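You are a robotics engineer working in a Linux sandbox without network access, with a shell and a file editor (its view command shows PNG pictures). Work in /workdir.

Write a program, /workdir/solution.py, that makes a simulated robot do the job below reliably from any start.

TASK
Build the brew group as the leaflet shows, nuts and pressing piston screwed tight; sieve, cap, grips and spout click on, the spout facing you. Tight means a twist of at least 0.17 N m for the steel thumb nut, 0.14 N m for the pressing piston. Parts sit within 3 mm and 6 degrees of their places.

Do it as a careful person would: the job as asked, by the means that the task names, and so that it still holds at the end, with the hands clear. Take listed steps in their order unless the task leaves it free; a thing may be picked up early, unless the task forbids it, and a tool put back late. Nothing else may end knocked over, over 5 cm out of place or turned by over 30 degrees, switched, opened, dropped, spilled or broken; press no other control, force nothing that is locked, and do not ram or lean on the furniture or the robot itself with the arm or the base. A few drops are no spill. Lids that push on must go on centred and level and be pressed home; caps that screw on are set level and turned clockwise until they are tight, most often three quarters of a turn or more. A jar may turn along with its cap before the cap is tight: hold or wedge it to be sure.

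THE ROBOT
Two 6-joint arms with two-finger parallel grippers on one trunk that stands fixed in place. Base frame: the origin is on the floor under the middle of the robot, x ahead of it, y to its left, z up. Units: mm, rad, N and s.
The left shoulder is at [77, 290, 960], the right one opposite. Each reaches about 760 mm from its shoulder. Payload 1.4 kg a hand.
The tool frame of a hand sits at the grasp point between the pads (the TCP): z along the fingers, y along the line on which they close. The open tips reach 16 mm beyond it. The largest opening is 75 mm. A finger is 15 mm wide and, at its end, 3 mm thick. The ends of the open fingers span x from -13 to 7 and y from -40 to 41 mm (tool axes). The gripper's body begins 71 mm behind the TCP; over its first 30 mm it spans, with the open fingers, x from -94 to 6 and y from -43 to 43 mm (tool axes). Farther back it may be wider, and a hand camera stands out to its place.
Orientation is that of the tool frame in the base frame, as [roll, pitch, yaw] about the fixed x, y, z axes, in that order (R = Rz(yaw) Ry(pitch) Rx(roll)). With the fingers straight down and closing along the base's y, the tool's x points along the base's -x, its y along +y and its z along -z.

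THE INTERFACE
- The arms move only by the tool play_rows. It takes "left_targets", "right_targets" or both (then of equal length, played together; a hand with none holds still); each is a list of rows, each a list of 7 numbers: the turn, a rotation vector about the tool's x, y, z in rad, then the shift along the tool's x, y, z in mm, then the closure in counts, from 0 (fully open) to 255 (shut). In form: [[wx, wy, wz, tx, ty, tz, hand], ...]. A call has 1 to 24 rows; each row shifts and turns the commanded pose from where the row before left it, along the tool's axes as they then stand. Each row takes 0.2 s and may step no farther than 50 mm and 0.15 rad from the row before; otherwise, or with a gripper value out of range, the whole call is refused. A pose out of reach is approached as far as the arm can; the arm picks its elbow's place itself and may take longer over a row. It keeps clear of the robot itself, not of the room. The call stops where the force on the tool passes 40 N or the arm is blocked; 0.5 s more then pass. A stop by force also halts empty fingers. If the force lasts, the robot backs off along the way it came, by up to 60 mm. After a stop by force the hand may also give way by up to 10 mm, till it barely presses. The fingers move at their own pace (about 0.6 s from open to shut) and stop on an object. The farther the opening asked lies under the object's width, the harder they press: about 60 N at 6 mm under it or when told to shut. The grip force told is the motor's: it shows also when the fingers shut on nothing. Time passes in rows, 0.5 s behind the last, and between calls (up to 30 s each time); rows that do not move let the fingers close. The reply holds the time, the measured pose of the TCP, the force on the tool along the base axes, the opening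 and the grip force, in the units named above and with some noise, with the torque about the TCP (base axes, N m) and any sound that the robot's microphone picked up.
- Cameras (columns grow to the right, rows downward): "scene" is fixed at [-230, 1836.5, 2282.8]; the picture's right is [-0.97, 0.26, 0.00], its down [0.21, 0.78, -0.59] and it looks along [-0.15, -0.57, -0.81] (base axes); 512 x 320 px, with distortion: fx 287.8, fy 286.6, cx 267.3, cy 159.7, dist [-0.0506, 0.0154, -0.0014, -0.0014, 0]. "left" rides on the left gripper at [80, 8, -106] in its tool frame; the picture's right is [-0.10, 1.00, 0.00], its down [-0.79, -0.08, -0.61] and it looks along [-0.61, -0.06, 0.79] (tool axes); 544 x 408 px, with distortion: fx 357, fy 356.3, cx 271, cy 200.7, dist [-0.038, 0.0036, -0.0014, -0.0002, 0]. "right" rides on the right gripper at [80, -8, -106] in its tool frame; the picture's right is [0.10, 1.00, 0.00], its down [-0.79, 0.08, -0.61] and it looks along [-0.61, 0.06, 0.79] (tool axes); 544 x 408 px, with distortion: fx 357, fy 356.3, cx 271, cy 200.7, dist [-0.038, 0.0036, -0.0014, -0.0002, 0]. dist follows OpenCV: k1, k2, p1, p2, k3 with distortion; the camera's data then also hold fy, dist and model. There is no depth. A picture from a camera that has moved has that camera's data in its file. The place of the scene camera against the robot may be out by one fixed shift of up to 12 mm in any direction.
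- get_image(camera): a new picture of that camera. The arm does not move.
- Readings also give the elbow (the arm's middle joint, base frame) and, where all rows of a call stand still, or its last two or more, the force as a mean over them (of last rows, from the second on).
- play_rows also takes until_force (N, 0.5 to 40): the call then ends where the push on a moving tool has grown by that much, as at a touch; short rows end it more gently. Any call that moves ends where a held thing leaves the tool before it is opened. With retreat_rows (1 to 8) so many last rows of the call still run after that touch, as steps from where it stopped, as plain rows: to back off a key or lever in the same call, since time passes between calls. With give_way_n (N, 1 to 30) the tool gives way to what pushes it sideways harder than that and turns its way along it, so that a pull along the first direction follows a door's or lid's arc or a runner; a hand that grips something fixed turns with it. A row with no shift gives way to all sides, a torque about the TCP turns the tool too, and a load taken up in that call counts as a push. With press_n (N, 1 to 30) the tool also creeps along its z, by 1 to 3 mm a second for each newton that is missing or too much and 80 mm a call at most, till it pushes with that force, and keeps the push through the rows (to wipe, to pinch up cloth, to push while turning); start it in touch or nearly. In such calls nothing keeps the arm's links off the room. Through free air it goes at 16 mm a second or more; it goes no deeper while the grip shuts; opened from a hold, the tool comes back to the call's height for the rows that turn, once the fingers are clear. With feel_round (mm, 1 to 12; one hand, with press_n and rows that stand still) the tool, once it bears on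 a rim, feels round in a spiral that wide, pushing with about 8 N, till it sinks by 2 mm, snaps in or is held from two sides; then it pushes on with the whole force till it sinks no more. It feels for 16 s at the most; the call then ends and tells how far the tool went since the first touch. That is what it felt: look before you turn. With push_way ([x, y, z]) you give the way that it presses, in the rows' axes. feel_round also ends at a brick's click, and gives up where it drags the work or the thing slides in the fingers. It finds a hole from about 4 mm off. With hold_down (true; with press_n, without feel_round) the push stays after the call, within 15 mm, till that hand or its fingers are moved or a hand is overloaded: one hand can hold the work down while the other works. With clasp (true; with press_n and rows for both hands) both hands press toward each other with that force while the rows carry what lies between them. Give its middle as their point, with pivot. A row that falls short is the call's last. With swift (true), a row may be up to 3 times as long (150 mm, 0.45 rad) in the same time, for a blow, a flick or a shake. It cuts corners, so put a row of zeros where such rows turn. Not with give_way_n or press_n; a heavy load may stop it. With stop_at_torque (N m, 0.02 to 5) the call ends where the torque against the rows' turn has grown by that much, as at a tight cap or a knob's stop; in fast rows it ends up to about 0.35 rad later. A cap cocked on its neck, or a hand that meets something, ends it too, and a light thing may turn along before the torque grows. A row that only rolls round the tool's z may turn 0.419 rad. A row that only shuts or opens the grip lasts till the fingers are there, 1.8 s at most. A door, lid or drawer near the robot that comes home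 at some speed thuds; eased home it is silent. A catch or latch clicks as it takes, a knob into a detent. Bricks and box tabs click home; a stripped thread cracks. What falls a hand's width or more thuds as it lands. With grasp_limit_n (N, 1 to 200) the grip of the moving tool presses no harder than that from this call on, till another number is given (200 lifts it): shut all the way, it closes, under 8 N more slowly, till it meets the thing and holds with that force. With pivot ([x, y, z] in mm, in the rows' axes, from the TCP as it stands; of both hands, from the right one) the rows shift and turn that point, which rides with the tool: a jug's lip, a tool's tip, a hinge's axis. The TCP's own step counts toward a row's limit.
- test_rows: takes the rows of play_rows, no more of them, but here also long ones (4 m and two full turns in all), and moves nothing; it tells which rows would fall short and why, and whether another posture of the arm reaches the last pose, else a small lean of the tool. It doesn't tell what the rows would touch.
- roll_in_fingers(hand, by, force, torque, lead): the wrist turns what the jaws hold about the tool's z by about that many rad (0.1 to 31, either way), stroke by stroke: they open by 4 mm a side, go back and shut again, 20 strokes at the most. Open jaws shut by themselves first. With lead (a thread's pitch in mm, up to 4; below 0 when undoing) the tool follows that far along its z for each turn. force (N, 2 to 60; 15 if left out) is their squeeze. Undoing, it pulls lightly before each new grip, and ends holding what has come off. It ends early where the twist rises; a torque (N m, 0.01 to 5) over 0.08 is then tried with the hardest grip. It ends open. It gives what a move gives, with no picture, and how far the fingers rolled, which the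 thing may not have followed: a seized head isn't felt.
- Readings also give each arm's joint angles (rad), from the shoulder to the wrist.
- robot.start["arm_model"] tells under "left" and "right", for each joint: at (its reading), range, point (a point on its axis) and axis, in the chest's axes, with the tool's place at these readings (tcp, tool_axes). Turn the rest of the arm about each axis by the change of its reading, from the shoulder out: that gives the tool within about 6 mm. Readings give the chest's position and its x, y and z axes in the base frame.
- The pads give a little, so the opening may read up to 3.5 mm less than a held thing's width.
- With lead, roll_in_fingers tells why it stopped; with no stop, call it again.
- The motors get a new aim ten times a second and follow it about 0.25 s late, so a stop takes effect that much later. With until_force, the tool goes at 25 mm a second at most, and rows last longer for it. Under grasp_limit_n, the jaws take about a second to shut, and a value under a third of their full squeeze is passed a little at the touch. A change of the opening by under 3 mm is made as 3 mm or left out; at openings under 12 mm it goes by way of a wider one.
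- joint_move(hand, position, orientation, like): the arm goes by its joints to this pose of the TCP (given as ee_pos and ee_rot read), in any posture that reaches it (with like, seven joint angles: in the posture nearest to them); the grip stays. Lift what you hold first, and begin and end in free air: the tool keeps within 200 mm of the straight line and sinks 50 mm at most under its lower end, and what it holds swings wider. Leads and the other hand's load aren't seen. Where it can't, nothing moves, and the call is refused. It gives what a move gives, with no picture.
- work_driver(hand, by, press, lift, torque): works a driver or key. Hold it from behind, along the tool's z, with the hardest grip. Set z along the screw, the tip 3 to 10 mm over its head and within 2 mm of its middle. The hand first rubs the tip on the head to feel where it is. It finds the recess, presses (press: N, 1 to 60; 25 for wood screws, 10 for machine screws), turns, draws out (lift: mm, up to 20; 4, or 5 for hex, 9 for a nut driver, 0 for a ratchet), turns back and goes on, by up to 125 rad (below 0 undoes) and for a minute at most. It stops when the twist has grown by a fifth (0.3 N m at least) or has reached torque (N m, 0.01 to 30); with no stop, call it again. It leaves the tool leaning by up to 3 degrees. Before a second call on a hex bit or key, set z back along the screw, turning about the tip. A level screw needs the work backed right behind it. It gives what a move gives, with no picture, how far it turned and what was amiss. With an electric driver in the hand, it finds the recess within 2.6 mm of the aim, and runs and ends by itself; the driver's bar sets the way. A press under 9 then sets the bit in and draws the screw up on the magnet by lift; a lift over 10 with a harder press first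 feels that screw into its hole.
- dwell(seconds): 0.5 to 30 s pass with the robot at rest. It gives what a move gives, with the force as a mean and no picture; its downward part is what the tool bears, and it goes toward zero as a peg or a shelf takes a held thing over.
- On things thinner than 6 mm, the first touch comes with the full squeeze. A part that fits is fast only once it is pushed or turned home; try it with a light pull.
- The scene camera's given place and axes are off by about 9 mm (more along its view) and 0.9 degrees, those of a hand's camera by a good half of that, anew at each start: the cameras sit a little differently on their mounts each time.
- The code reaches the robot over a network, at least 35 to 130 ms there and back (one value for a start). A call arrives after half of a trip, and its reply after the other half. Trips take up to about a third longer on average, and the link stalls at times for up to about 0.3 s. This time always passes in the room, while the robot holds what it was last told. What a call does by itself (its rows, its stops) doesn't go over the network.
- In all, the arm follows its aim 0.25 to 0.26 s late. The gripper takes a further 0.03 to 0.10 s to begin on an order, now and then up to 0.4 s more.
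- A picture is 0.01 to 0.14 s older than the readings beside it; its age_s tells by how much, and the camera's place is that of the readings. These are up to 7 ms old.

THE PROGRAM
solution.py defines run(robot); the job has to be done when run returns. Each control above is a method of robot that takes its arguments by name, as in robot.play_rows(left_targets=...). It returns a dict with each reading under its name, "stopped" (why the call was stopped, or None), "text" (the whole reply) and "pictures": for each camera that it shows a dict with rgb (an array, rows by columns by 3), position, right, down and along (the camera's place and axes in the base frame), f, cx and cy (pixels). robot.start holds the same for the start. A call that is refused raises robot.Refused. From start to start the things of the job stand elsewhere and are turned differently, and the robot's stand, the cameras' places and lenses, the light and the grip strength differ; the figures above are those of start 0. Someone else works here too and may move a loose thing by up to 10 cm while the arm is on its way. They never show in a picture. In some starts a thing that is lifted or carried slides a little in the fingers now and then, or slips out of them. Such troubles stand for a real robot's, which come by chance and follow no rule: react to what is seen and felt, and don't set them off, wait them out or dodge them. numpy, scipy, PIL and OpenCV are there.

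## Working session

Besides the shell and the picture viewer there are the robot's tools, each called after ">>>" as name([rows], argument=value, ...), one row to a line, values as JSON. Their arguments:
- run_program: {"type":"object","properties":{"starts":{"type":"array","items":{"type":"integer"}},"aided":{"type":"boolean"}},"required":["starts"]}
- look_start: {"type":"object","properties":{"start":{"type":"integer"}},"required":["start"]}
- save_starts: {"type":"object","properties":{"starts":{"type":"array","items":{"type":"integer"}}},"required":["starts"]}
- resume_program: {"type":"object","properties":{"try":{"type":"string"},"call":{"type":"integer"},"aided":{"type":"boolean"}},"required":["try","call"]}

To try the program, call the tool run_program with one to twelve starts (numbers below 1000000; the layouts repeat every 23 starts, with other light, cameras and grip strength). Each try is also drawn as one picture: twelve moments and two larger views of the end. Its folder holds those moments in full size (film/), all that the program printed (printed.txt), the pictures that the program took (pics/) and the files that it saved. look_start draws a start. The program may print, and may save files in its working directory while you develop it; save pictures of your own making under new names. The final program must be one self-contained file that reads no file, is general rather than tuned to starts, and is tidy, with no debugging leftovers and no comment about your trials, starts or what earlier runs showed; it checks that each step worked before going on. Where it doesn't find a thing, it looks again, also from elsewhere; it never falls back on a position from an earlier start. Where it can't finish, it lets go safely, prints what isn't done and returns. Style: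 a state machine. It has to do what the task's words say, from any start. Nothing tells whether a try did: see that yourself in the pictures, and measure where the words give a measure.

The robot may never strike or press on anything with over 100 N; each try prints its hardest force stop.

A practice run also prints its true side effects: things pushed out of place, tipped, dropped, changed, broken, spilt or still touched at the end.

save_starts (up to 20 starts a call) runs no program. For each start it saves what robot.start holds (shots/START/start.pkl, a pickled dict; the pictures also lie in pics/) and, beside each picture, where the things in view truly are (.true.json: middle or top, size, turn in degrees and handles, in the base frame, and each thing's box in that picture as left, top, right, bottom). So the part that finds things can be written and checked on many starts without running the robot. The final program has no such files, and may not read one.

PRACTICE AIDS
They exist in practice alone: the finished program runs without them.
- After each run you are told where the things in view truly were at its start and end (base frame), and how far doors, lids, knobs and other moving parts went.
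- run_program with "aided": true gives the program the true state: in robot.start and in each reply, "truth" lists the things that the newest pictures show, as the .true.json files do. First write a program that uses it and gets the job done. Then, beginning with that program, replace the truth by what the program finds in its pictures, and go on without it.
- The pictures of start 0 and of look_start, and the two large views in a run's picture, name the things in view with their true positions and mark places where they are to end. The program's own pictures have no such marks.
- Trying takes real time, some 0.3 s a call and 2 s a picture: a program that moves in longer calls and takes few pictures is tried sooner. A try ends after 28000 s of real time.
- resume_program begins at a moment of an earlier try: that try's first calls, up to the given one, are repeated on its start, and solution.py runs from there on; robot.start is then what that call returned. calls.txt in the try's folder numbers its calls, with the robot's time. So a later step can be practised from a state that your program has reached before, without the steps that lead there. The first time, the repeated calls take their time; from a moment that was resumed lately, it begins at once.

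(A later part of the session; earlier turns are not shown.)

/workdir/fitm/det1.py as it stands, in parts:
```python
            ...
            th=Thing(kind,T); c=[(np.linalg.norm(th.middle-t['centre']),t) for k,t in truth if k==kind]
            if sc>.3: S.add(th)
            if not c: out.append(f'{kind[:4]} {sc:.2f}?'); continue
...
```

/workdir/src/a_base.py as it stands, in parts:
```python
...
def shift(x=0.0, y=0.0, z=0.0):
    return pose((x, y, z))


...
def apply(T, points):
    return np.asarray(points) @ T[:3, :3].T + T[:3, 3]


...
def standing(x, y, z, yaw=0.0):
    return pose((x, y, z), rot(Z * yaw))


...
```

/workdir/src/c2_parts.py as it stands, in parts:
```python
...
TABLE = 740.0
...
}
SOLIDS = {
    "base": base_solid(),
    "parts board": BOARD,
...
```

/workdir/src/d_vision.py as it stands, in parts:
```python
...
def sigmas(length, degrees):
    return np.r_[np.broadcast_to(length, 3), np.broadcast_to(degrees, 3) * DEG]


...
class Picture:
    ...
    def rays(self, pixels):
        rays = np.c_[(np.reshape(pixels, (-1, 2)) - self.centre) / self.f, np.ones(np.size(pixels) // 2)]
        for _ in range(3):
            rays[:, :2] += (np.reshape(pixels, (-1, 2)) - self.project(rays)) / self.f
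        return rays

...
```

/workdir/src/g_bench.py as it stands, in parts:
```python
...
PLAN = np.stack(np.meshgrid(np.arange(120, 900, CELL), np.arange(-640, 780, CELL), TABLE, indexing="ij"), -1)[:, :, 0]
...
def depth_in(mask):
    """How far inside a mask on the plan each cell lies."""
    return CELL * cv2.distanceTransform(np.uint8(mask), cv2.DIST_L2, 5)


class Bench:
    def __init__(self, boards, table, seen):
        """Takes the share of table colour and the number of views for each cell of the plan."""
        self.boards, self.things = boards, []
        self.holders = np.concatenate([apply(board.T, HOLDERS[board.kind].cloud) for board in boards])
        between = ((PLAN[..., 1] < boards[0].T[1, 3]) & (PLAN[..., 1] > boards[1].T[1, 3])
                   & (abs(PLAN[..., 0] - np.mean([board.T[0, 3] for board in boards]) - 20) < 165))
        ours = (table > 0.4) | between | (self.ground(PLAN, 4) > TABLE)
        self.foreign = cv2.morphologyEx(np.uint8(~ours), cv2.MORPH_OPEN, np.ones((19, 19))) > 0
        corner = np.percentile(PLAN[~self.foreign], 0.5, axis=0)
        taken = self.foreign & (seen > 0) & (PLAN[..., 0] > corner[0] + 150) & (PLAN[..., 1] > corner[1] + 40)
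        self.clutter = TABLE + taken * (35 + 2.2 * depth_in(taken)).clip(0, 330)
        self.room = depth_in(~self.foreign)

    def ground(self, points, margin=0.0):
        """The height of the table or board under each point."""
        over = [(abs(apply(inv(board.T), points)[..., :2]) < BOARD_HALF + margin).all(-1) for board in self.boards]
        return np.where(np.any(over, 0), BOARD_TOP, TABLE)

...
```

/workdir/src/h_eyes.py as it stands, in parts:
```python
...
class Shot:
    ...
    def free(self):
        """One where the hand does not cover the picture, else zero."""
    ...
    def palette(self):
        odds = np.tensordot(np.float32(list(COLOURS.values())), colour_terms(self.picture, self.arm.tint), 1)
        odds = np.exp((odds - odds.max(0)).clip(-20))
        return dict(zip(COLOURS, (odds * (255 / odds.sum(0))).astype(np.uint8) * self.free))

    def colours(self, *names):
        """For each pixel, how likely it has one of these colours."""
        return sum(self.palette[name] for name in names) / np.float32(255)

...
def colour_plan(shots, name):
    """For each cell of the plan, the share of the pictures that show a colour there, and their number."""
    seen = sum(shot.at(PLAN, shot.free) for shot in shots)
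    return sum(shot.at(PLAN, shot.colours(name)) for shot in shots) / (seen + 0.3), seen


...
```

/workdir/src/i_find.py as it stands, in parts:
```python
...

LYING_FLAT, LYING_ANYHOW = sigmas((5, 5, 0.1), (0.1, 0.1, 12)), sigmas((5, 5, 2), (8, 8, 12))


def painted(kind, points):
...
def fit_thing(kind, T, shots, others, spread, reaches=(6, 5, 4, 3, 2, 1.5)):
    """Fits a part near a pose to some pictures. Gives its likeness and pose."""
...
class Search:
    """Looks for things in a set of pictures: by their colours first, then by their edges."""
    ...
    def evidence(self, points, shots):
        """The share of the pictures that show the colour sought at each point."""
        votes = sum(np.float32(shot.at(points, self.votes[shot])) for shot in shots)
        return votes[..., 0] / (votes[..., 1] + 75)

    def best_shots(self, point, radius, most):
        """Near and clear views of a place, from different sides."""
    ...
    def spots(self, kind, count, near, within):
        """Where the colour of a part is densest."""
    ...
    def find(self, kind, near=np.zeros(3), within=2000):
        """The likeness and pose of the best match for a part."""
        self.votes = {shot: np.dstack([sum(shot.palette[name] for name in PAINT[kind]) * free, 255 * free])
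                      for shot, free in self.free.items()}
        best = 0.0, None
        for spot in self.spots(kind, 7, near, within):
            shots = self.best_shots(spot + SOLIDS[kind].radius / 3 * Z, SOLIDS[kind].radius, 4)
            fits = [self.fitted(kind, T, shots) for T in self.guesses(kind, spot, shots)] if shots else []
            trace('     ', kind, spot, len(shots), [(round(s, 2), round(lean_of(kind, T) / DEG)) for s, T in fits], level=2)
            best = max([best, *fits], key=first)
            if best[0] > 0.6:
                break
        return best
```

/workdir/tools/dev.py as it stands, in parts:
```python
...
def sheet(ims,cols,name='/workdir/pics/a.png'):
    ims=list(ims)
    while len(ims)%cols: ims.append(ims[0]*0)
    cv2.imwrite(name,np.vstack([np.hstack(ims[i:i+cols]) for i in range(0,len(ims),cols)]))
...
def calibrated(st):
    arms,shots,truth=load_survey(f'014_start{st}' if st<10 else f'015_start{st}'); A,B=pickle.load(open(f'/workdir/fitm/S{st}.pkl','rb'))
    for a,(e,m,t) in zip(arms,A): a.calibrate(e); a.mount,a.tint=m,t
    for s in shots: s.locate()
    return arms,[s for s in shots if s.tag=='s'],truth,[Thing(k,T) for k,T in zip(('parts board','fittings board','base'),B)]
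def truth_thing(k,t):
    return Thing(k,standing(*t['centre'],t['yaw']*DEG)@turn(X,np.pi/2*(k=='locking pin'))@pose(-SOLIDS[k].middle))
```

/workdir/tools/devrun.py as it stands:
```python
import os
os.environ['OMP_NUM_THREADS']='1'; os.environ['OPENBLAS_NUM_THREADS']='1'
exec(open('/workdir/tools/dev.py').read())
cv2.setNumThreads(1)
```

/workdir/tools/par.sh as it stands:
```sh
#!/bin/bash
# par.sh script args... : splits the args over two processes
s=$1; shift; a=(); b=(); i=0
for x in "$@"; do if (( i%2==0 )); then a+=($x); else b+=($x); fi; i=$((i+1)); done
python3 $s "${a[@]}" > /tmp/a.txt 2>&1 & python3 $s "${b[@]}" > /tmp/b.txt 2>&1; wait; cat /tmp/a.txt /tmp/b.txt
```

View /workdir/pics/a.png

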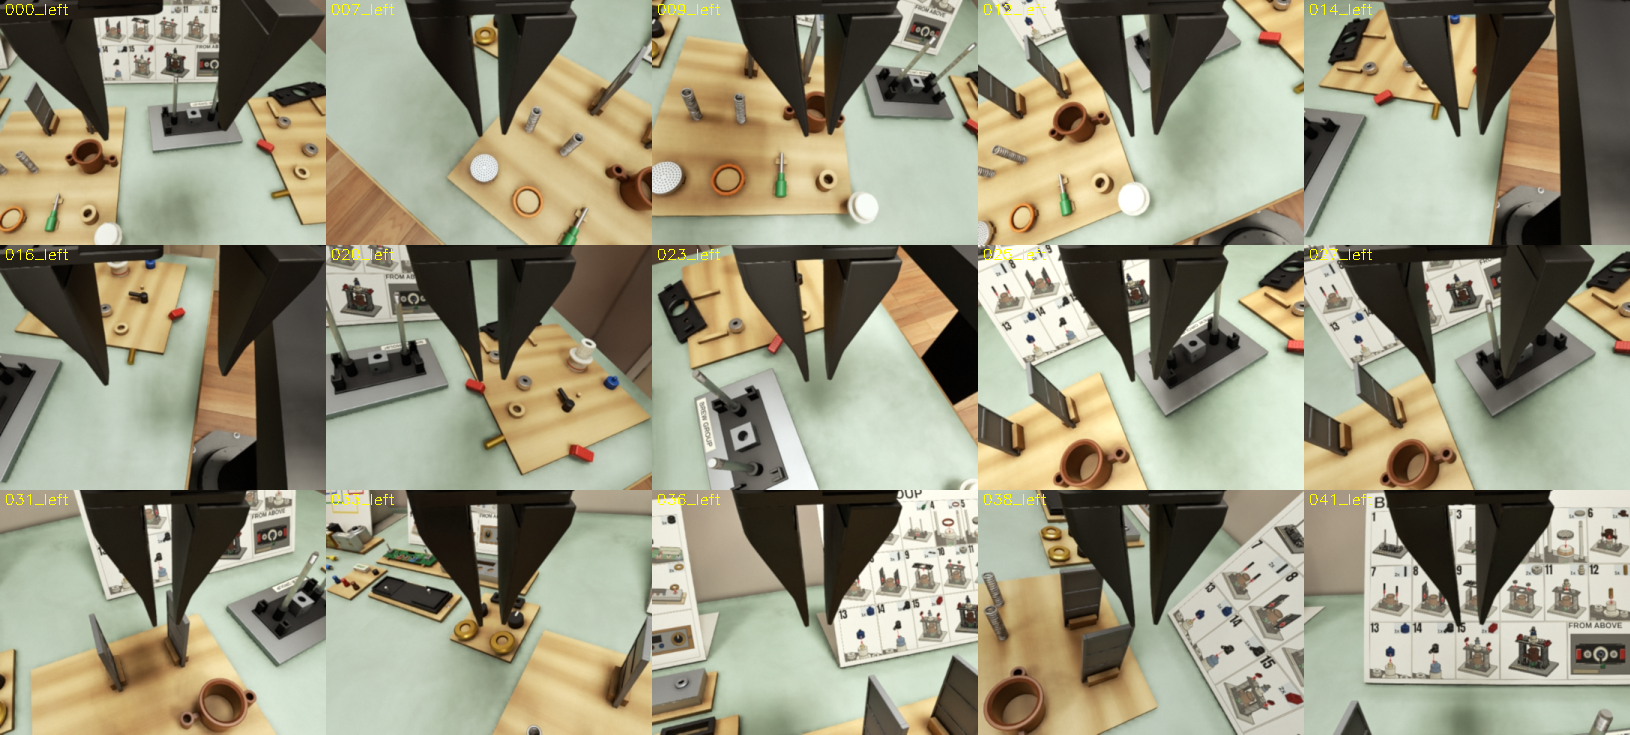

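View /workdir/pics/b.png

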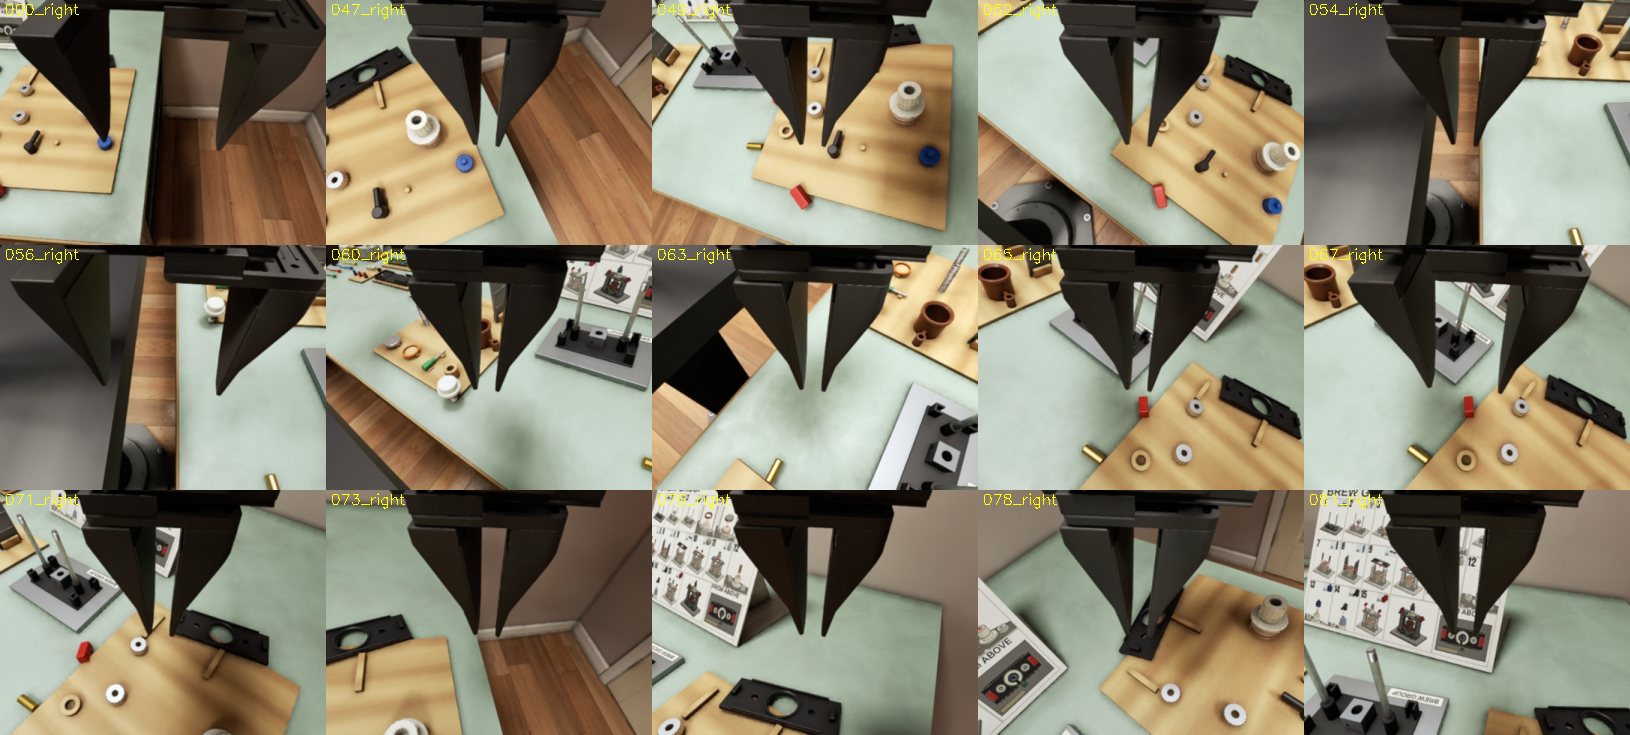

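```bash
cd /workdir && cat runs/012_start1/solution.py; cat runs/012_start1/out.txt | cut -c1-200 | head -40; echo; cat runs/013_start1/solution.py | head -40
```

```text
exec(open('/workdir/tools/devrun.py').read())
def run(robot):
    sys.stdout=open('out.txt','w',buffering=1)
    b=Body(robot); rng=np.random.default_rng(1); E={}; F=[]
    for h in HANDS:
      a=b.arms[h]; b.rest(a)
      for k in range(5):
        T=shift(rng.uniform(300,400),SIDE[h]*rng.uniform(150,300),rng.uniform(915,940))@turn(Z,rng.uniform(-.5,.5))@turn(Y,np.pi-rng.uniform(0,.4))
        g=a.joints_for(T); q0=a.q; b.follow(a,[g]); F.append((g-a.q)*np.sign(g-q0)*1000)
        b.play(a,[a.q-DROOP]); m=np.array([0,0,0,1,1,0.])
        for mode,pat in enumerate([[30,30,0,0],[30,30,10,6,3,0,0],[45,45,15,0,0],[24,24,0,0]]):
            for it in range(5):
                g=a.q+m*rng.normal(0,.004,6)
                b.play(a,[np.where(m>0,g-FRICTION+p/1000,a.aim) for p in pat]); E.setdefault(mode,[]).append((g-a.q)*1000)
        # shoulder only
        b.play(a,[a.q-DROOP]); q0=a.q; e=np.eye(6)[1]
        b.play(a,[a.aim+e*d/1000 for d in (10,16,19,22,25,28)]); print('down',(a.q-q0)*1000)
        b.play(a,[a.aim-e*d/1000 for d in (20,35,42,48)]); print('up',(a.q-q0)*1000)
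      b.follow(a,[a.joints_for(shift(300,SIDE[h]*330,960)@turn(Y,np.pi))])
    print(np.array(F))
    for m in E:
        e=np.array(E[m]).reshape(-1,5,6); print(m,e.mean((0,1)),e.std((0,1)),'within',np.sqrt(e.var(1,ddof=1).mean(0)))
down [-1.49  9.47 -0.01  0.45  0.3  -0.11]
up [ 0.19  2.42 -0.15  0.36  0.11 -0.06]
down [ 0.08  8.73  0.2   0.41  0.63 -0.18]
up [-0.2  -0.11  0.21  0.28  0.47 -0.13]
down [ 0.45  8.83  0.02  0.17  0.27 -0.07]
up [ 0.34  1.35  0.85 -0.64  0.21 -0.04]
down [-0.2   9.94  0.21 -0.48 -0.13  0.01]
up [-1.3  -2.97  0.25  0.21  0.33 -0.08]
down [-1.31  4.05  1.17 -0.81  1.3   0.21]
up [-1.39 -1.83  1.65 -1.47  1.27  0.21]
down [-1.29  8.44  0.81 -0.69  0.41 -0.16]
up [-1.79  5.02 -0.82  1.22  2.12 -0.12]
down [ 0.09 14.01  0.05  0.03  0.05 -0.01]
up [ 0.17 -3.62 -0.95  0.63  0.1   0.02]
down [-1.67 15.22  0.97 -0.33  2.21 -0.06]
up [-1.79  4.51 -0.8   1.65  2.14 -0.04]
down [ 0.09 14.17  1.23 -1.03 -0.01  0.11]
up [-0.48  3.19 -0.06 -0.23 -0.32  2.04]
down [-1.22 21.18  0.48  0.29  0.42 -0.08]
up [-3.12  1.46 -0.68 -0.16  2.56 -0.15]
[[-3.21 -7.46  3.47  4.82  3.14  2.56]
 [-4.64 -1.99  1.27  0.98 -0.91  2.13]
 [ 0.64 -6.34 -5.1   2.16 -1.88  1.91]
 [-2.87 -0.96  4.73  0.38 -0.52 -0.84]
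 [-3.16  0.31 -4.52  6.54 -2.66 -0.8 ]
 [-3.19 -2.96  9.27 11.77  7.2   1.27]
 [-3.28 -3.95  0.93  2.73  3.98  1.71]
 [ 2.75 -1.77  1.55  3.36 -2.16 -5.46]
 [ 3.44 -3.11  2.94  1.12  2.07  7.53]
 [ 3.52 -3.7   4.61 -3.54  5.37 -2.5 ]]
0 [ 0.26  0.03  0.03 -2.64 -2.9   0.01] [1.43 0.49 0.54 3.46 2.41 0.43] within [1.58 0.52 0.59 2.99 2.16 0.43]
1 [-0.05 -0.04  0.06 -0.68 -2.63 -0.05] [1.2  0.37 0.44 2.89 2.69 0.68] within [1.3  0.41 0.48 2.26 2.26 0.75]
2 [ 0.03  0.01 -0.   -0.51 -4.43 -0.03] [1.22 0.36 0.5  3.24 3.59 0.7 ] within [1.34 0.39 0.53 2.42 2.14 0.78]
3 [ 0.15  0.02 -0.03  0.64 -1.16 -0.05] [1.32 0.5  0.4  2.38 2.24 0.54] within [1.45 0.55 0.44 2.04 2.26 0.59]

exec(open('/workdir/tools/devrun.py').read())
def run(robot):
    sys.stdout=open('out.txt','w',buffering=1)
    b=Body(robot); h='left'; a=b.arms[h]; b.rest(a)
    T=shift(350,200,930)@turn(Z,-.3)@turn(Y,np.pi-.2)
    b.follow(a,[a.joints_for(T)]); b.play(a,[a.q-DROOP])
    def show(t):
        r=b.reading; print(t,r[h+'_ee_pos'],r[h+'_ee_rot'],r[h+'_joint angles'],r[h+'_contact_force'],r[h+'_ft_torque'])
    np.set_printoptions(precision=3)
    for k in range(5): b.play(a,[a.aim]); show('zero')
    for k in range(3): b.reading=robot.dwell(seconds=1); show('dwell')
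    for j in (3,4):
      e=np.eye(6)[j]
      for k in range(4): b.play(a,[a.aim+e*.002,a.aim]); show('tiny%d'%j)
      for k in range(6): b.play(a,[a.aim+e*.03,a.aim+e*.03,a.aim,a.aim]); show('big%d'%j)
```

```bash
cd /workdir && cat runs/011_start1/solution.py; cat runs/011_start1/out.txt | cut -c1-220 | head -40; cat runs/011_start1/printed.txt | cut -c1-300 | tail -5; head -5 runs/011_start1/calls.txt | cut -c1-200
```

```text
exec(open('/workdir/tools/devrun.py').read())
def run(robot):
    sys.stdout=open('out.txt','w',buffering=1)
    b=Body(robot); rng=np.random.default_rng(1); a=b.arms['left']; b.rest(a); L=[]
    T=shift(330,200,930)@turn(Z,-.3)@turn(Y,np.pi-.1)
    b.follow(a,[a.joints_for(T)]); R=[]
    for d in [1.5]*45+[-1.5]*55:
        b.play(a,[a.aim+d/1000]); R.append((a.aim,a.q))
    E={}
    for k in range(10):
      for mode in range(3):
        T=shift(rng.uniform(280,400),rng.uniform(100,300),rng.uniform(915,940))@turn(Z,rng.uniform(-1,.5))@turn(Y,np.pi-rng.uniform(0,.4))
        g=a.joints_for(T); b.follow(a,[g])
        amp=[np.linspace(3,1,16)*(-1)**np.arange(16),np.repeat(np.linspace(1.8,.7,11)*(-1)**np.arange(11),2),np.linspace(2,0.8,22)*(-1)**np.arange(22)][mode]
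        b.play(a,[g-DROOP+s*FRICTION*[1,-1,1.4,1,1,1] for s in amp]+[g-DROOP]); E.setdefault(mode,[]).append(np.r_[(g-a.q)*1000,np.linalg.norm(a.pose_at(a.q)[:3,3]-T[:3,3])])
    for m in E: print(m,np.mean(E[m],0),np.std(E[m],0))
    pickle.dump(R,open('L.pkl','wb'))
0 [-0.41 -1.35 -4.17  5.11  0.31  1.79  1.53] [1.28 1.22 2.44 2.23 1.35 1.95 0.44]
1 [-1.07 -0.61 -2.55  3.6   0.11  2.87  1.34] [1.55 2.05 2.06 2.89 1.47 2.29 0.56]
2 [-2.13 -1.23 -4.35  3.85 -0.48  2.04  1.83] [2.14 1.28 2.53 1.82 1.22 2.53 0.79]
1 0.8 s joint_move
2 3.3 s play_rows
3 4.1 s play_rows
4 4.8 s play_rows
5 5.6 s play_rows
```

View /workdir/runs/011_start1/film.png

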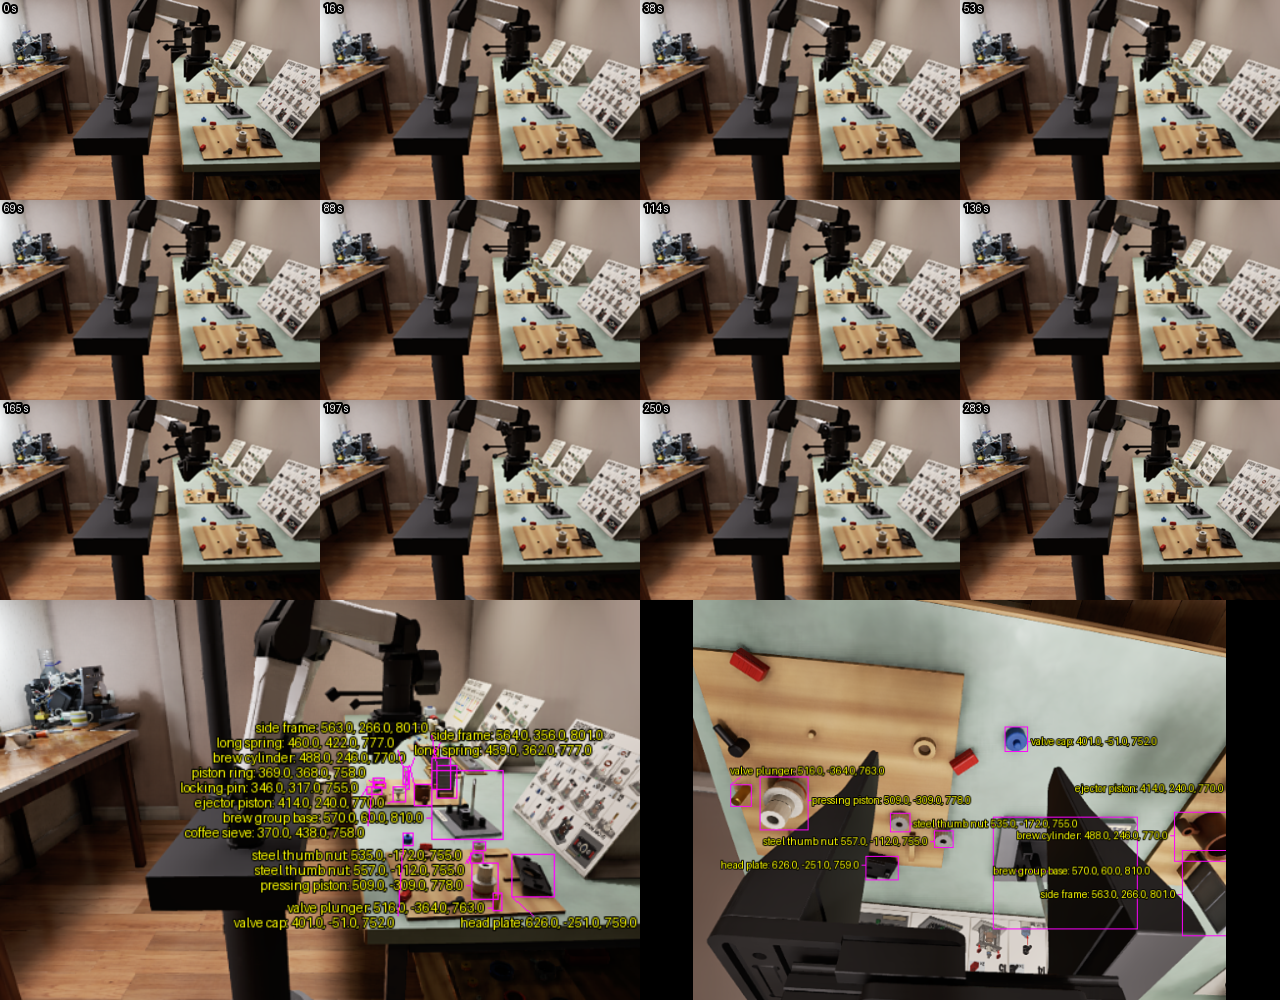

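```bash
cd /workdir && cat runs/010_start1/solution.py; cat runs/010_start1/out.txt | cut -c1-200 | head -24; cat runs/010_start1/printed.txt | cut -c1-300 | tail -5
```

```text
exec(open('/workdir/tools/devrun.py').read())
def run(robot):
    sys.stdout=open('out.txt','w',buffering=1)
    b=Body(robot); rng=np.random.default_rng(1); a=b.arms['left']; b.rest(a); L=[]
    for k in range(25):
        T=shift(rng.uniform(280,400),rng.uniform(100,300),rng.uniform(915,940))@turn(Z,rng.uniform(-1,.5))@turn(Y,np.pi-rng.uniform(0,.4))
        b.follow(a,[a.joints_for(T)]); 
        for j in range(2):
            if j: T=shift(*rng.normal(size=3)*1.5)@T
            o=[]
            for i in range(5):
                o.append(np.linalg.norm(a.tool[:3,3]-T[:3,3])); L.append((k,j,i,a.joints_for(T),a.q,a.slack,a.aim))
                if i<4: b.settle(a,T,within=0.2,tries=1)
            trace(j,np.array(o))
    pickle.dump(L,open('L.pkl','wb'))
   0.8 0 [1.94, 0.91, 0.62, 0.44, 0.76]
   0.9 1 [2.12, 1.78, 1.63, 0.63, 1.17]
   0.9 0 [4.03, 1.18, 1.14, 1.26, 1.09]
   0.9 1 [1.92, 2.32, 1.16, 2.41, 1.25]
   0.9 0 [3.49, 0.86, 0.99, 0.94, 1.52]
   1.0 1 [1.68, 0.7, 3.53, 2.69, 2.4]
   1.0 0 [2.78, 1.05, 1.02, 1.33, 1.04]
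   1.0 1 [2.95, 0.53, 1.36, 1.9, 1.0]
   1.0 0 [2.64, 1.4, 1.63, 1.27, 1.37]
   1.0 1 [1.54, 0.84, 1.15, 1.35, 1.69]
   1.1 0 [2.51, 1.14, 0.66, 0.75, 0.78]
   1.1 1 [1.28, 1.58, 0.18, 0.18, 0.18]
   1.1 0 [2.91, 1.33, 1.27, 0.94, 0.83]
   1.1 1 [2.77, 1.73, 1.1, 1.43, 2.45]
   1.1 0 [2.75, 1.79, 1.8, 1.77, 1.96]
   1.2 1 [2.62, 0.52, 1.52, 0.69, 0.61]
   1.2 0 [3.89, 0.8, 1.49, 1.75, 0.72]
   1.2 1 [1.23, 2.12, 0.49, 1.9, 1.14]
   1.2 0 [3.86, 0.7, 3.45, 1.49, 0.9]
   1.2 1 [2.69, 4.59, 1.46, 1.62, 1.93]
   1.3 0 [2.87, 1.21, 0.98, 1.18, 0.81]
   1.3 1 [1.25, 0.78, 1.98, 1.25, 0.56]
   1.3 0 [3.06, 1.71, 2.0, 1.42, 1.63]
   1.3 1 [2.7, 1.34, 1.75, 2.57, 1.94]
```

```bash
cd /workdir && cat runs/009_start1/solution.py; cat runs/009_start1/out.txt | cut -c1-200 | head -24; cat runs/009_start1/printed.txt | cut -c1-300 | tail -5
```

```text
import sys; sys.path.insert(0,'/workdir/exp')
from lib0 import *
def run(robot):
  sys.stdout=open('out.txt','w',buffering=1)
  b=B(robot); h='right'
  def setgrip(h,c):
        b.grip[h]=c; b.last=robot.play_rows(**{h+'_targets':[[0]*6+[c]]*2})
  t=[t for t in robot.start['truth'] if t['name']=='brew group base'][0]; a=np.radians(t['yaw'])
  rod=min([np.r_[np.array(t['centre'][:2])+s*40*np.array([np.cos(a),np.sin(a)]),820] for s in (1,-1)],key=lambda p:np.hypot(p[0]-60,p[1]+300))
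  az=np.arctan2(rod[1]+300,rod[0]-60); R=ori(np.degrees(az),50); v=np.array([np.cos(az),np.sin(az),0])
  b.moveq(h,[b.ikok(h,rod-60*v+[0,0,80],R),b.ikok(h,rod-60*v,R),b.ikok(h,rod+8*v,R)])
  setgrip(h,255); b.pic(h)
  K=np.array([80,80,1,80,10,10,10.])
  for k in range(4):
    b.jm(h,*b.pose(h),quiet=True); q0=b.q(h); p0,R0,J,_,_=b.kin[h].fk(q0,True); path=[]
    for f,s in [(.25,0),(.5,0),(.75,0)]+[(1,s) for s in np.linspace(0,45,12)]+[(1,45),(.75,45),(.5,45),(.25,45),(0,45)]:
        q=b.kin[h].ik(p0+[-s,0,0],R0,q0)[0]; path.append(q+J[:3].T@(f*np.array([-12,0,10]))/1000/K)
    b.playq({h:path}); print(b.last[h+'_ee_pos']-p0,b.last[h+'_gripper_width'],b.last['stopped'],b.extra(),[(t['centre'],t['yaw'],t['tilt']) for t in b.pic(h)['truth'] if t['name']=='brew group base'])
  setgrip(h,0); p,R=b.pose(h); b.jm(h,p-40*v+[0,0,110],R)
[-39.015  -6.741   0.459] 6.6 None [] [([543.0, 51.0, 810.0], -99.0, 0)]
[-43.346  -1.209  -0.17 ] 6.6 None [] [([511.0, 46.0, 810.0], -117.0, 0)]
[-43.979   5.633  -0.135] 6.6 None [] [([477.0, 46.0, 810.0], -134.0, 0)]
[-42.868   4.849   0.645] 6.6 None [] [([441.0, 44.0, 810.0], -145.0, 0)]
r [375.1   8.7 932. ] err [ 8.5  8.6 14.9] [ 3.  -2.9  0.7] dq [ -4. -10.  -2. -63. -14. -11.] None [-0.2, -1.1, 0.2] 1.04 []
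```

```bash
cd /workdir && cat > fitm/mos2.py <<'E'
import sys; exec(open('/workdir/tools/devrun.py').read())
ims=[]
C=np.array([(120,200,120),(60,150,200),(255,255,255),(60,60,60),(0,255,0),(0,120,255),(30,50,120),(0,255,255),(255,0,0),(0,0,255)],np.float32)
for st in map(int,sys.argv[1:]):
    arms,shots,truth,B=calibrated(st); G=PLAN; bench=Bench(B[:2],*colour_plan(shots,'table'))
    W=sum(s.at(G,s.free) for s in shots)+.01
    im=sum(sum(s.at(G,s.colours(n))[...,None]*c for n,c in zip(COLOURS,C)) for s in shots)/W[...,None]; im=im.astype(np.uint8)
    f=np.uint8(bench.foreign); im[(f-cv2.erode(f,None))>0]=(255,0,255)
    ims.append(cv2.resize(im[::-1,::-1],None,fx=1.5,fy=1.5))
sheet(ims,3)
E
python3 fitm/mos2.py 0 1 2 3 5 7
```

```text
(no output)
```

View /workdir/pics/a.png

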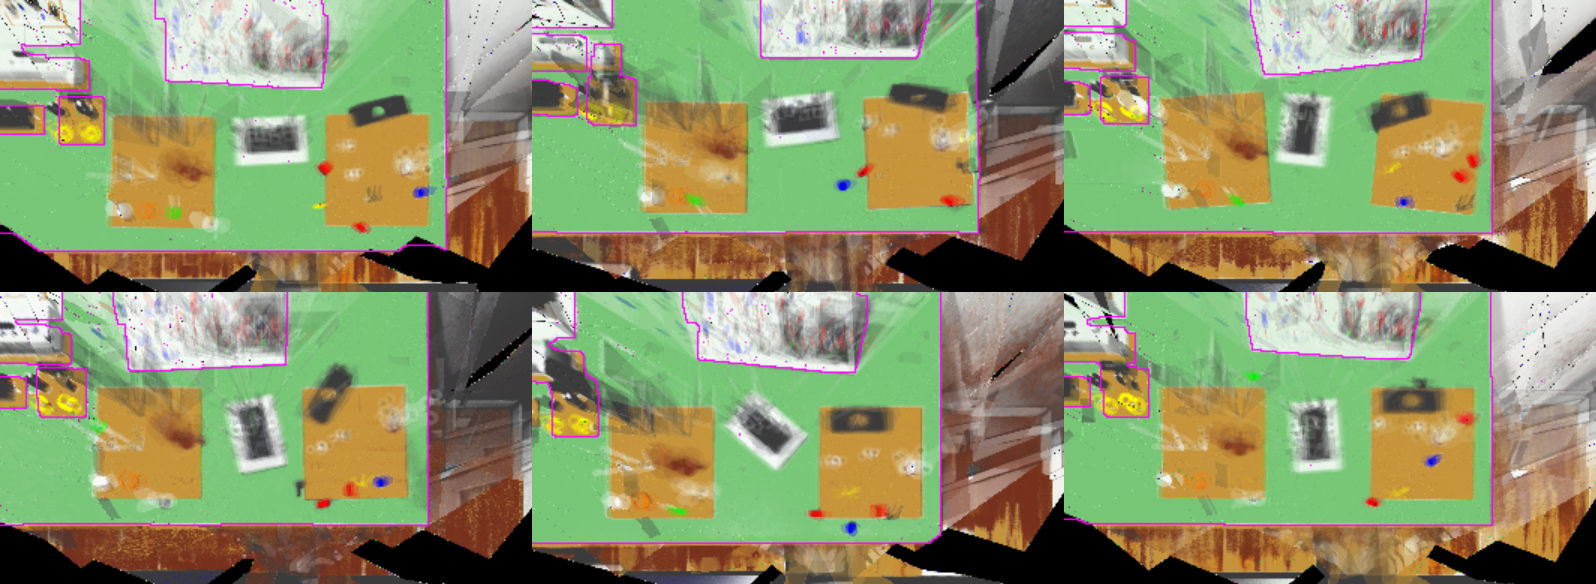

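```bash
cd /workdir && python3 - <<'E'
import re
p='src/g_bench.py'; s=open(p).read()
s=s.replace("""        self.foreign = cv2.morphologyEx(np.uint8(~ours), cv2.MORPH_OPEN, np.ones((19, 19))) > 0
        corner = np.percentile(PLAN[~self.foreign], 0.5, axis=0)
        taken = self.foreign & (seen > 0)""","""        foreign = cv2.morphologyEx(np.uint8(~ours), cv2.MORPH_OPEN, np.ones((19, 19))) > 0
        corner = np.percentile(PLAN[~foreign], 0.5, axis=0)
        taken = foreign & (seen > 0)""")
s=s.replace("""        self.room = depth_in(~self.foreign)
""","""        self.room = depth_in(~foreign)
        self.foreign = (self.room < 14) & (self.ground(PLAN) == TABLE)
""")
s=s.replace("""    def ground(self""","""    def racked(self, kind):
        \"\"\"The poses that parts of a kind have in their holders.\"\"\"
        return [self.boards[0].T @ T for T in RACKED.get(kind, ())]

    def ground(self""")
open(p,'w').write(s)
p='src/c2_parts.py'; s=open(p).read()
s=s.replace("""SOLIDS = {
""","""RACKED = {"piston ring": [shift(-105, 30, 15)], "sieve": [shift(-105, 100, 15)],
          "spring": [shift(-15, y, 8) for y in (25, 85)], "side frame": [standing(90, y, 8, np.pi / 2) for y in (-70, 20)]}
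SOLIDS = {
""")
open(p,'w').write(s)
p='src/i_find.py'; s=open(p).read()
s=s.replace("""        best = 0.0, None
        for spot in self.spots(kind, 7, near, within):
""","""        best = 0.0, None
        for T in self.bench.racked(kind):
            middle = apply(T, SOLIDS[kind].middle)
            shots = self.best_shots(middle, SOLIDS[kind].radius, 4)
            vacant = all(np.linalg.norm(thing.middle - middle) > 15 for thing in self.known)
            if shots and vacant and np.linalg.norm((middle - near)[:2]) < within:
                score, T = fit_thing(kind, T, shots, self.known, IN_HOLDER)
                best = max(best, (score + 0.15, T), key=first)
        for spot in self.spots(kind, 7, near, within) if best[0] < 0.55 else ():
""")
s=s.replace("""sigmas((5, 5, 2), (8, 8, 12))
""","""sigmas((5, 5, 2), (8, 8, 12))
IN_HOLDER = sigmas((2, 2, 0.1), 1)
""")
open(p,'w').write(s)
E
sed -i 's/if sc>.3: S.add/if sc>.42: S.add/' fitm/det1.py; time tools/par.sh fitm/det1.py 0 1 2 3 4 5 6 7 8 9
```

```text
0 22s base 53 head 62 cyli 64 side 82 side 75 pres 65 siev 85 spri 88 spri 85 pist 84 thum 53 thum 53 cap 77 grip 64 spou 61 plun 61 
   ejector piston 0.24 d=[31, 232, -8] tilt 56/0 dyaw 0
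   locking pin 0.26 d=[12, 3, 0] tilt 90/0 dyaw 0
   grip NONE
2 24s base 58 head 64 cyli 65 side 90 side 84 pres 55 siev 70 spri 92 spri 91 lock 67 pist 88 thum 56 thum 53 cap 68 grip 76 grip 71 
   ejector piston 0.12 d=[133, -304, -11] tilt 90/0 dyaw 0
   spout 0.35 d=[215, 229, -7] tilt 135/0 dyaw 47
   plunger 0.62 d=[-4, -2, 8] tilt 4/0 dyaw 0
4 26s base 54 head 67 cyli 56 side 81 side 78 siev 67 spri 85 spri 85 lock 69 pist 81 thum 52 thum 52 cap 63 grip 59 spou 64 plun 64 
   pressing piston 0.25 d=[3, 1, -7] tilt 81/0 dyaw 0
   ejector piston 0.17 d=[231, -534, 0] tilt 0/0 dyaw 0
   grip 0.59 d=[-3, -2, -7] tilt 11/0 dyaw 1
6 21s base 46 head 66 cyli 62 side 75 pres 51 siev 78 spri 86 spri 84 pist 79 cap 71 grip 63 grip 68 plun 70 
   side frame 0.83 d=[3, 3, 0] tilt 1/0 dyaw 0
   ejector piston 0.16 d=[365, -193, -8] tilt 0/0 dyaw 0
   locking pin 0.28 d=[35, 36, -4] tilt 81/0 dyaw 0
   thumb nut 0.27 d=[246, 287, -4] tilt 46/0 dyaw 0
   thumb nut 0.27 d=[246, 287, -4] tilt 46/0 dyaw 0
   spout 0.50 d=[-3, -1, 4] tilt 0/90 dyaw -77
8 16s base 62 cyli 64 side 82 side 79 pres 62 siev 82 spri 91 spri 88 lock 63 pist 84 thum 51 thum 49 cap 78 spou 66 plun 81 
   head plate 0.64 d=[3, 2, -2] tilt 9/10 dyaw -0
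   ejector piston 0.32 d=[18, 196, -8] tilt 65/0 dyaw 0
   grip 0.59 d=[0, 1, 1] tilt 9/0 dyaw 0
   grip NONE
1 29s base 60 head 55 cyli 66 side 83 side 81 pres 56 ejec 55 siev 74 spri 82 spri 82 lock 66 pist 79 thum 53 thum 51 cap 82 grip 0.63? spou 0.70? plun 78 
   grip NONE
3 16s base 67 head 67 cyli 65 side 78 side 75 siev 78 spri 88 spri 79 lock 72 pist 86 thum 56 cap 76 spou 66 plun 79 
   pressing piston 0.16 d=[151, 676, -8] tilt 0/0 dyaw 0
   ejector piston 0.13 d=[367, -193, -8] tilt 65/0 dyaw 0
   thumb nut 0.27 d=[298, 111, -3] tilt 90/0 dyaw 0
   grip 0.69 d=[-1, -2, 0] tilt 90/90 dyaw 59
   grip 0.55 d=[0, 0, 0] tilt 90/0 dyaw 4
5 18s base 60 head 74 cyli 67 side 86 side 82 pres 63 ejec 66 siev 88 spri 82 spri 78 lock 69 pist 70 thum 56 thum 54 grip 77 plun 65 
   cap NONE 
   grip 0.56 d=[-1, 0, -2] tilt 4/21 dyaw 1
   spout 0.28 d=[293, 898, -11] tilt 90/0 dyaw 178
7 27s head 67 cyli 56 side 83 side 73 siev 70 spri 87 spri 85 lock 55 pist 79 cap 75 grip 63 grip 72 spou 66 plun 78 
   base 0.23 d=[1, -5, 0] tilt 0/0 dyaw -174
   pressing piston 0.15 d=[238, 307, -8] tilt 0/0 dyaw 0
   ejector piston 0.22 d=[158, -476, 9] tilt 0/0 dyaw 0
   thumb nut 0.22 d=[57, 112, -8] tilt 0/0 dyaw 0
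   thumb nut 0.22 d=[57, 112, -8] tilt 0/0 dyaw 0
9 17s base 67 head 72 cyli 66 side 90 side 84 pres 60 spri 93 spri 84 lock 73 thum 58 thum 57 cap 78 spou 59 
   ejector piston 0.13 d=[370, -501, 8] tilt 0/65 dyaw 0
   sieve 0.20 d=[145, -655, 9] tilt 90/0 dyaw 0
   piston ring NONE 
   grip 0.69 d=[-28, -67, 2] tilt 0/24 dyaw -47
   grip 0.57 d=[1, -1, 1] tilt 12/24 dyaw 2
   plunger NONE
real	1m54.609s
user	3m44.548s
sys	0m0.885s
```

```bash
cd /workdir && cat > fitm/den.py <<'E'
import sys; exec(open('/workdir/tools/devrun.py').read())
ims=[]
for st in map(int,sys.argv[1:]):
    arms,shots,truth,B=calibrated(st); bench=Bench(B[:2],*colour_plan(shots,'table'))
    S=Search(bench,shots,[B[2]]+[truth_thing(k,t) for k,t in truth if k in('side frame','spring','cylinder','sieve')])
    S.votes={shot: np.dstack([shot.palette['light'] * free, 255 * free]) for shot, free in S.free.items()}
    row=[S.evidence(PLAN+z*Z,shots) for z in (15,40)]+[sum(s.at(PLAN,s.free) for s in shots)/8]
    im=cv2.cvtColor((np.hstack([r[::-1,::-1][40:,30:-20] for r in row]).clip(0,1)*255).astype(np.uint8),8)
    ims.append(cv2.resize(im,None,fx=1.6,fy=1.6))
sheet(ims,1)
E
python3 fitm/den.py 2 3 7
```

```text
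(no output)
```

View /workdir/pics/a.png

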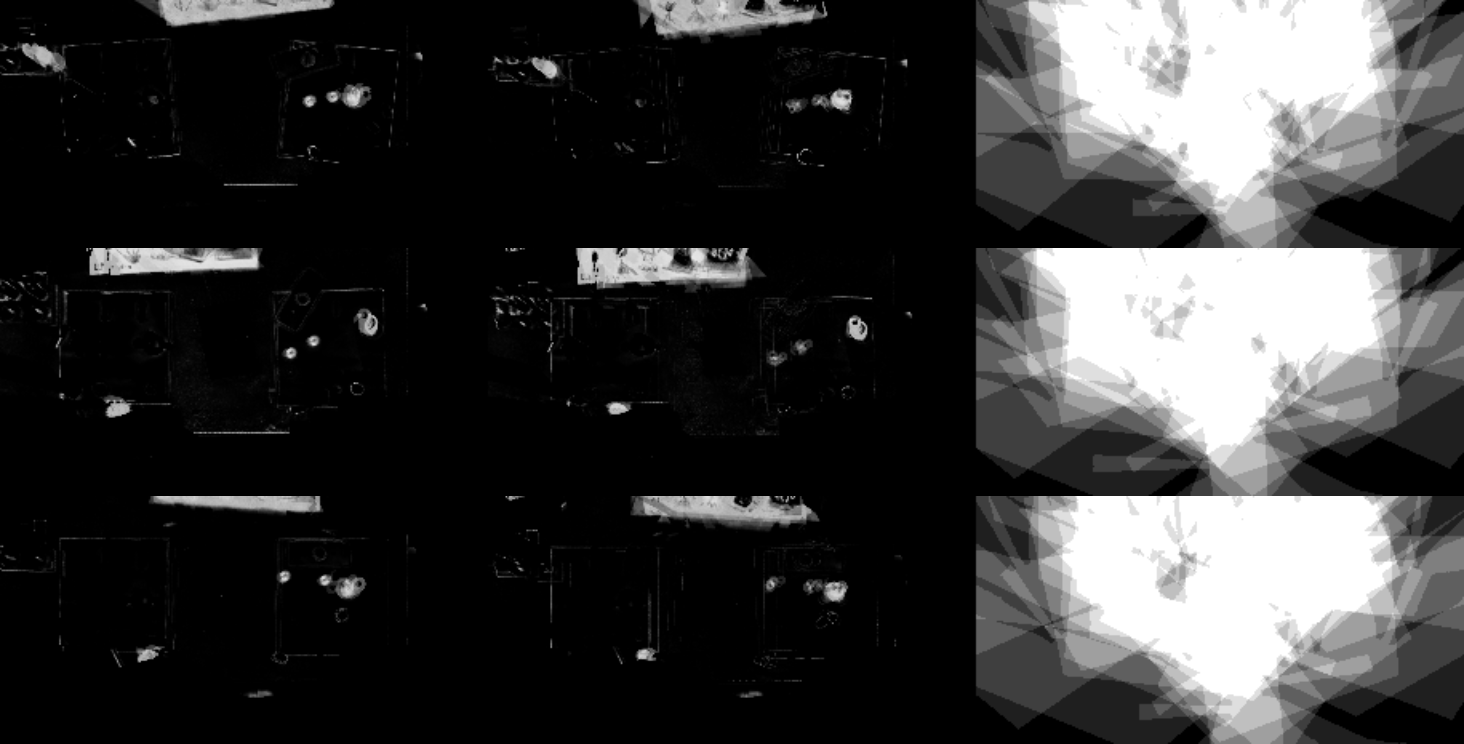

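```bash
cd /workdir && cat > fitm/den2.py <<'E'
import sys; exec(open('/workdir/tools/devrun.py').read())
arms,shots,truth,B=calibrated(3); bench=Bench(B[:2],*colour_plan(shots,'table'))
S=Search(bench,shots,[B[2]]+[truth_thing(k,t) for k,t in truth if k in('side frame','spring','cylinder','sieve')])
ims=[cv2.resize((s.picture.rgb[...,::-1]*(0.3+0.7*S.free[s][...,None])).astype(np.uint8)[::-1,::-1],None,fx=.4,fy=.4) for s in shots]
ims.append(cv2.cvtColor(cv2.resize(np.uint8(bench.foreign[::-1,::-1])*255,ims[0].shape[1::-1]),8))
sheet(ims,7)
E
python3 fitm/den2.py
```

```text
(no output)
```

View /workdir/pics/a.png

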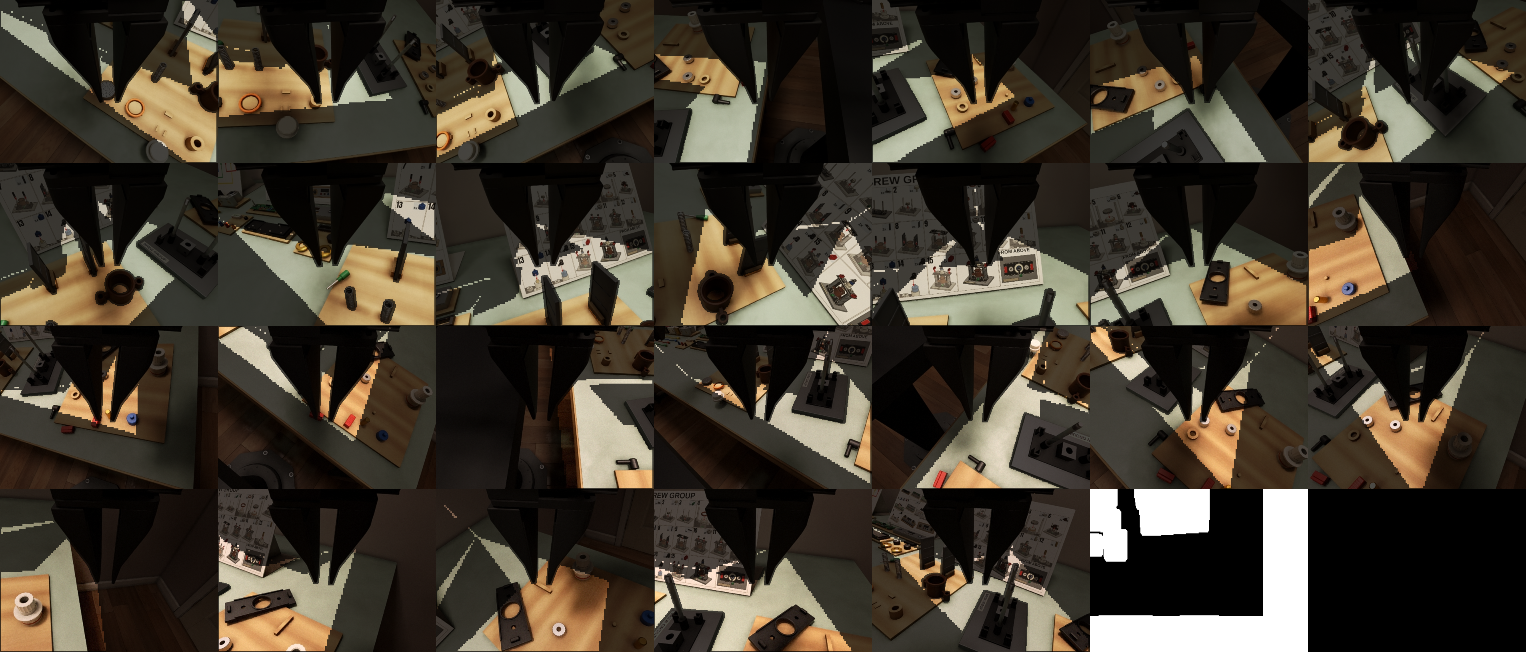

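```bash
cd /workdir && sed -i 's/- self.project(rays)) \/ self.f/- self.project(100 * rays)) \/ self.f/' src/d_vision.py && time tools/par.sh fitm/det1.py 0 1 2 3 4 5 6 7 8 9
```

```text
0 24s base 54 head 61 cyli 59 side 78 side 72 pres 53 ejec 64 siev 77 spri 83 spri 81 lock 67 pist 75 thum 53 thum 55 cap 76 grip 64 grip 65 spou 62 plun 58
2 23s base 58 head 62 cyli 65 side 90 side 81 pres 56 siev 70 spri 91 spri 87 lock 70 pist 84 thum 56 thum 53 cap 73 grip 70 grip 67 spou 77 
   ejector piston 0.47 d=[5, 3, -2] tilt 6/0 dyaw 0
   plunger 0.60 d=[-2, -1, 5] tilt 4/0 dyaw 0
4 30s base 54 head 64 cyli 56 side 78 side 75 pres 45 ejec 51 siev 67 spri 82 spri 82 lock 67 pist 78 thum 52 thum 51 cap 65 grip 61 grip 56 spou 57 plun 68
6 26s base 50 head 66 cyli 63 side 79 side 80 pres 55 siev 77 spri 84 spri 83 pist 81 cap 70 grip 64 grip 66 spou 58 plun 67 
   ejector piston 0.11 d=[371, -176, -16] tilt 65/0 dyaw 0
   locking pin 0.48 d=[1, 6, -6] tilt 89/0 dyaw 0
   thumb nut 0.25 d=[247, 287, -4] tilt 46/0 dyaw 0
   thumb nut 0.25 d=[247, 287, -4] tilt 46/0 dyaw 0
8 19s base 62 head 63 cyli 64 side 84 side 78 pres 57 ejec 62 siev 80 spri 86 spri 82 lock 62 pist 82 thum 55 thum 47 cap 76 grip 69 grip 61 spou 65 plun 79
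1 28s base 58 head 56 cyli 66 side 86 side 78 pres 57 ejec 57 siev 72 spri 77 spri 77 lock 65 pist 80 thum 56 thum 53 cap 66 grip 0.72? grip 0.70? spou 0.67? plun 71
3 14s base 69 head 64 cyli 65 side 76 side 75 pres 51 ejec 67 siev 73 spri 76 spri 75 pist 86 thum 54 cap 76 grip 65 plun 75 
   locking pin 0.65 d=[4, 3, -5] tilt 92/0 dyaw 0
   thumb nut 0.09 d=[284, 508, -3] tilt 90/0 dyaw 0
   grip 0.68 d=[-1, -1, 0] tilt 90/90 dyaw 58
   spout 0.66 d=[0, -1, 0] tilt 55/90 dyaw 70
5 16s base 60 head 72 cyli 66 side 81 side 81 pres 54 ejec 65 siev 80 spri 82 spri 78 lock 71 pist 78 thum 53 thum 51 cap 74 grip 69 grip 71 spou 75 plun 75
7 32s base 54 head 63 cyli 56 side 79 side 74 pres 52 ejec 51 siev 70 spri 83 spri 82 lock 58 pist 75 thum 52 thum 44 cap 70 grip 69 grip 67 spou 62 plun 78
9 21s base 63 head 67 cyli 67 side 90 side 85 pres 52 siev 86 spri 92 spri 83 pist 87 thum 48 thum 47 cap 78 grip 69 spou 59 plun 62 
   ejector piston 0.32 d=[-12, 4, 0] tilt 65/65 dyaw 0
   locking pin 0.71 d=[2, 2, -5] tilt 86/0 dyaw 0
   grip 0.72 d=[-28, -68, 2] tilt 0/24 dyaw -49
real	2m7.529s
user	3m59.590s
sys	0m0.808s
```

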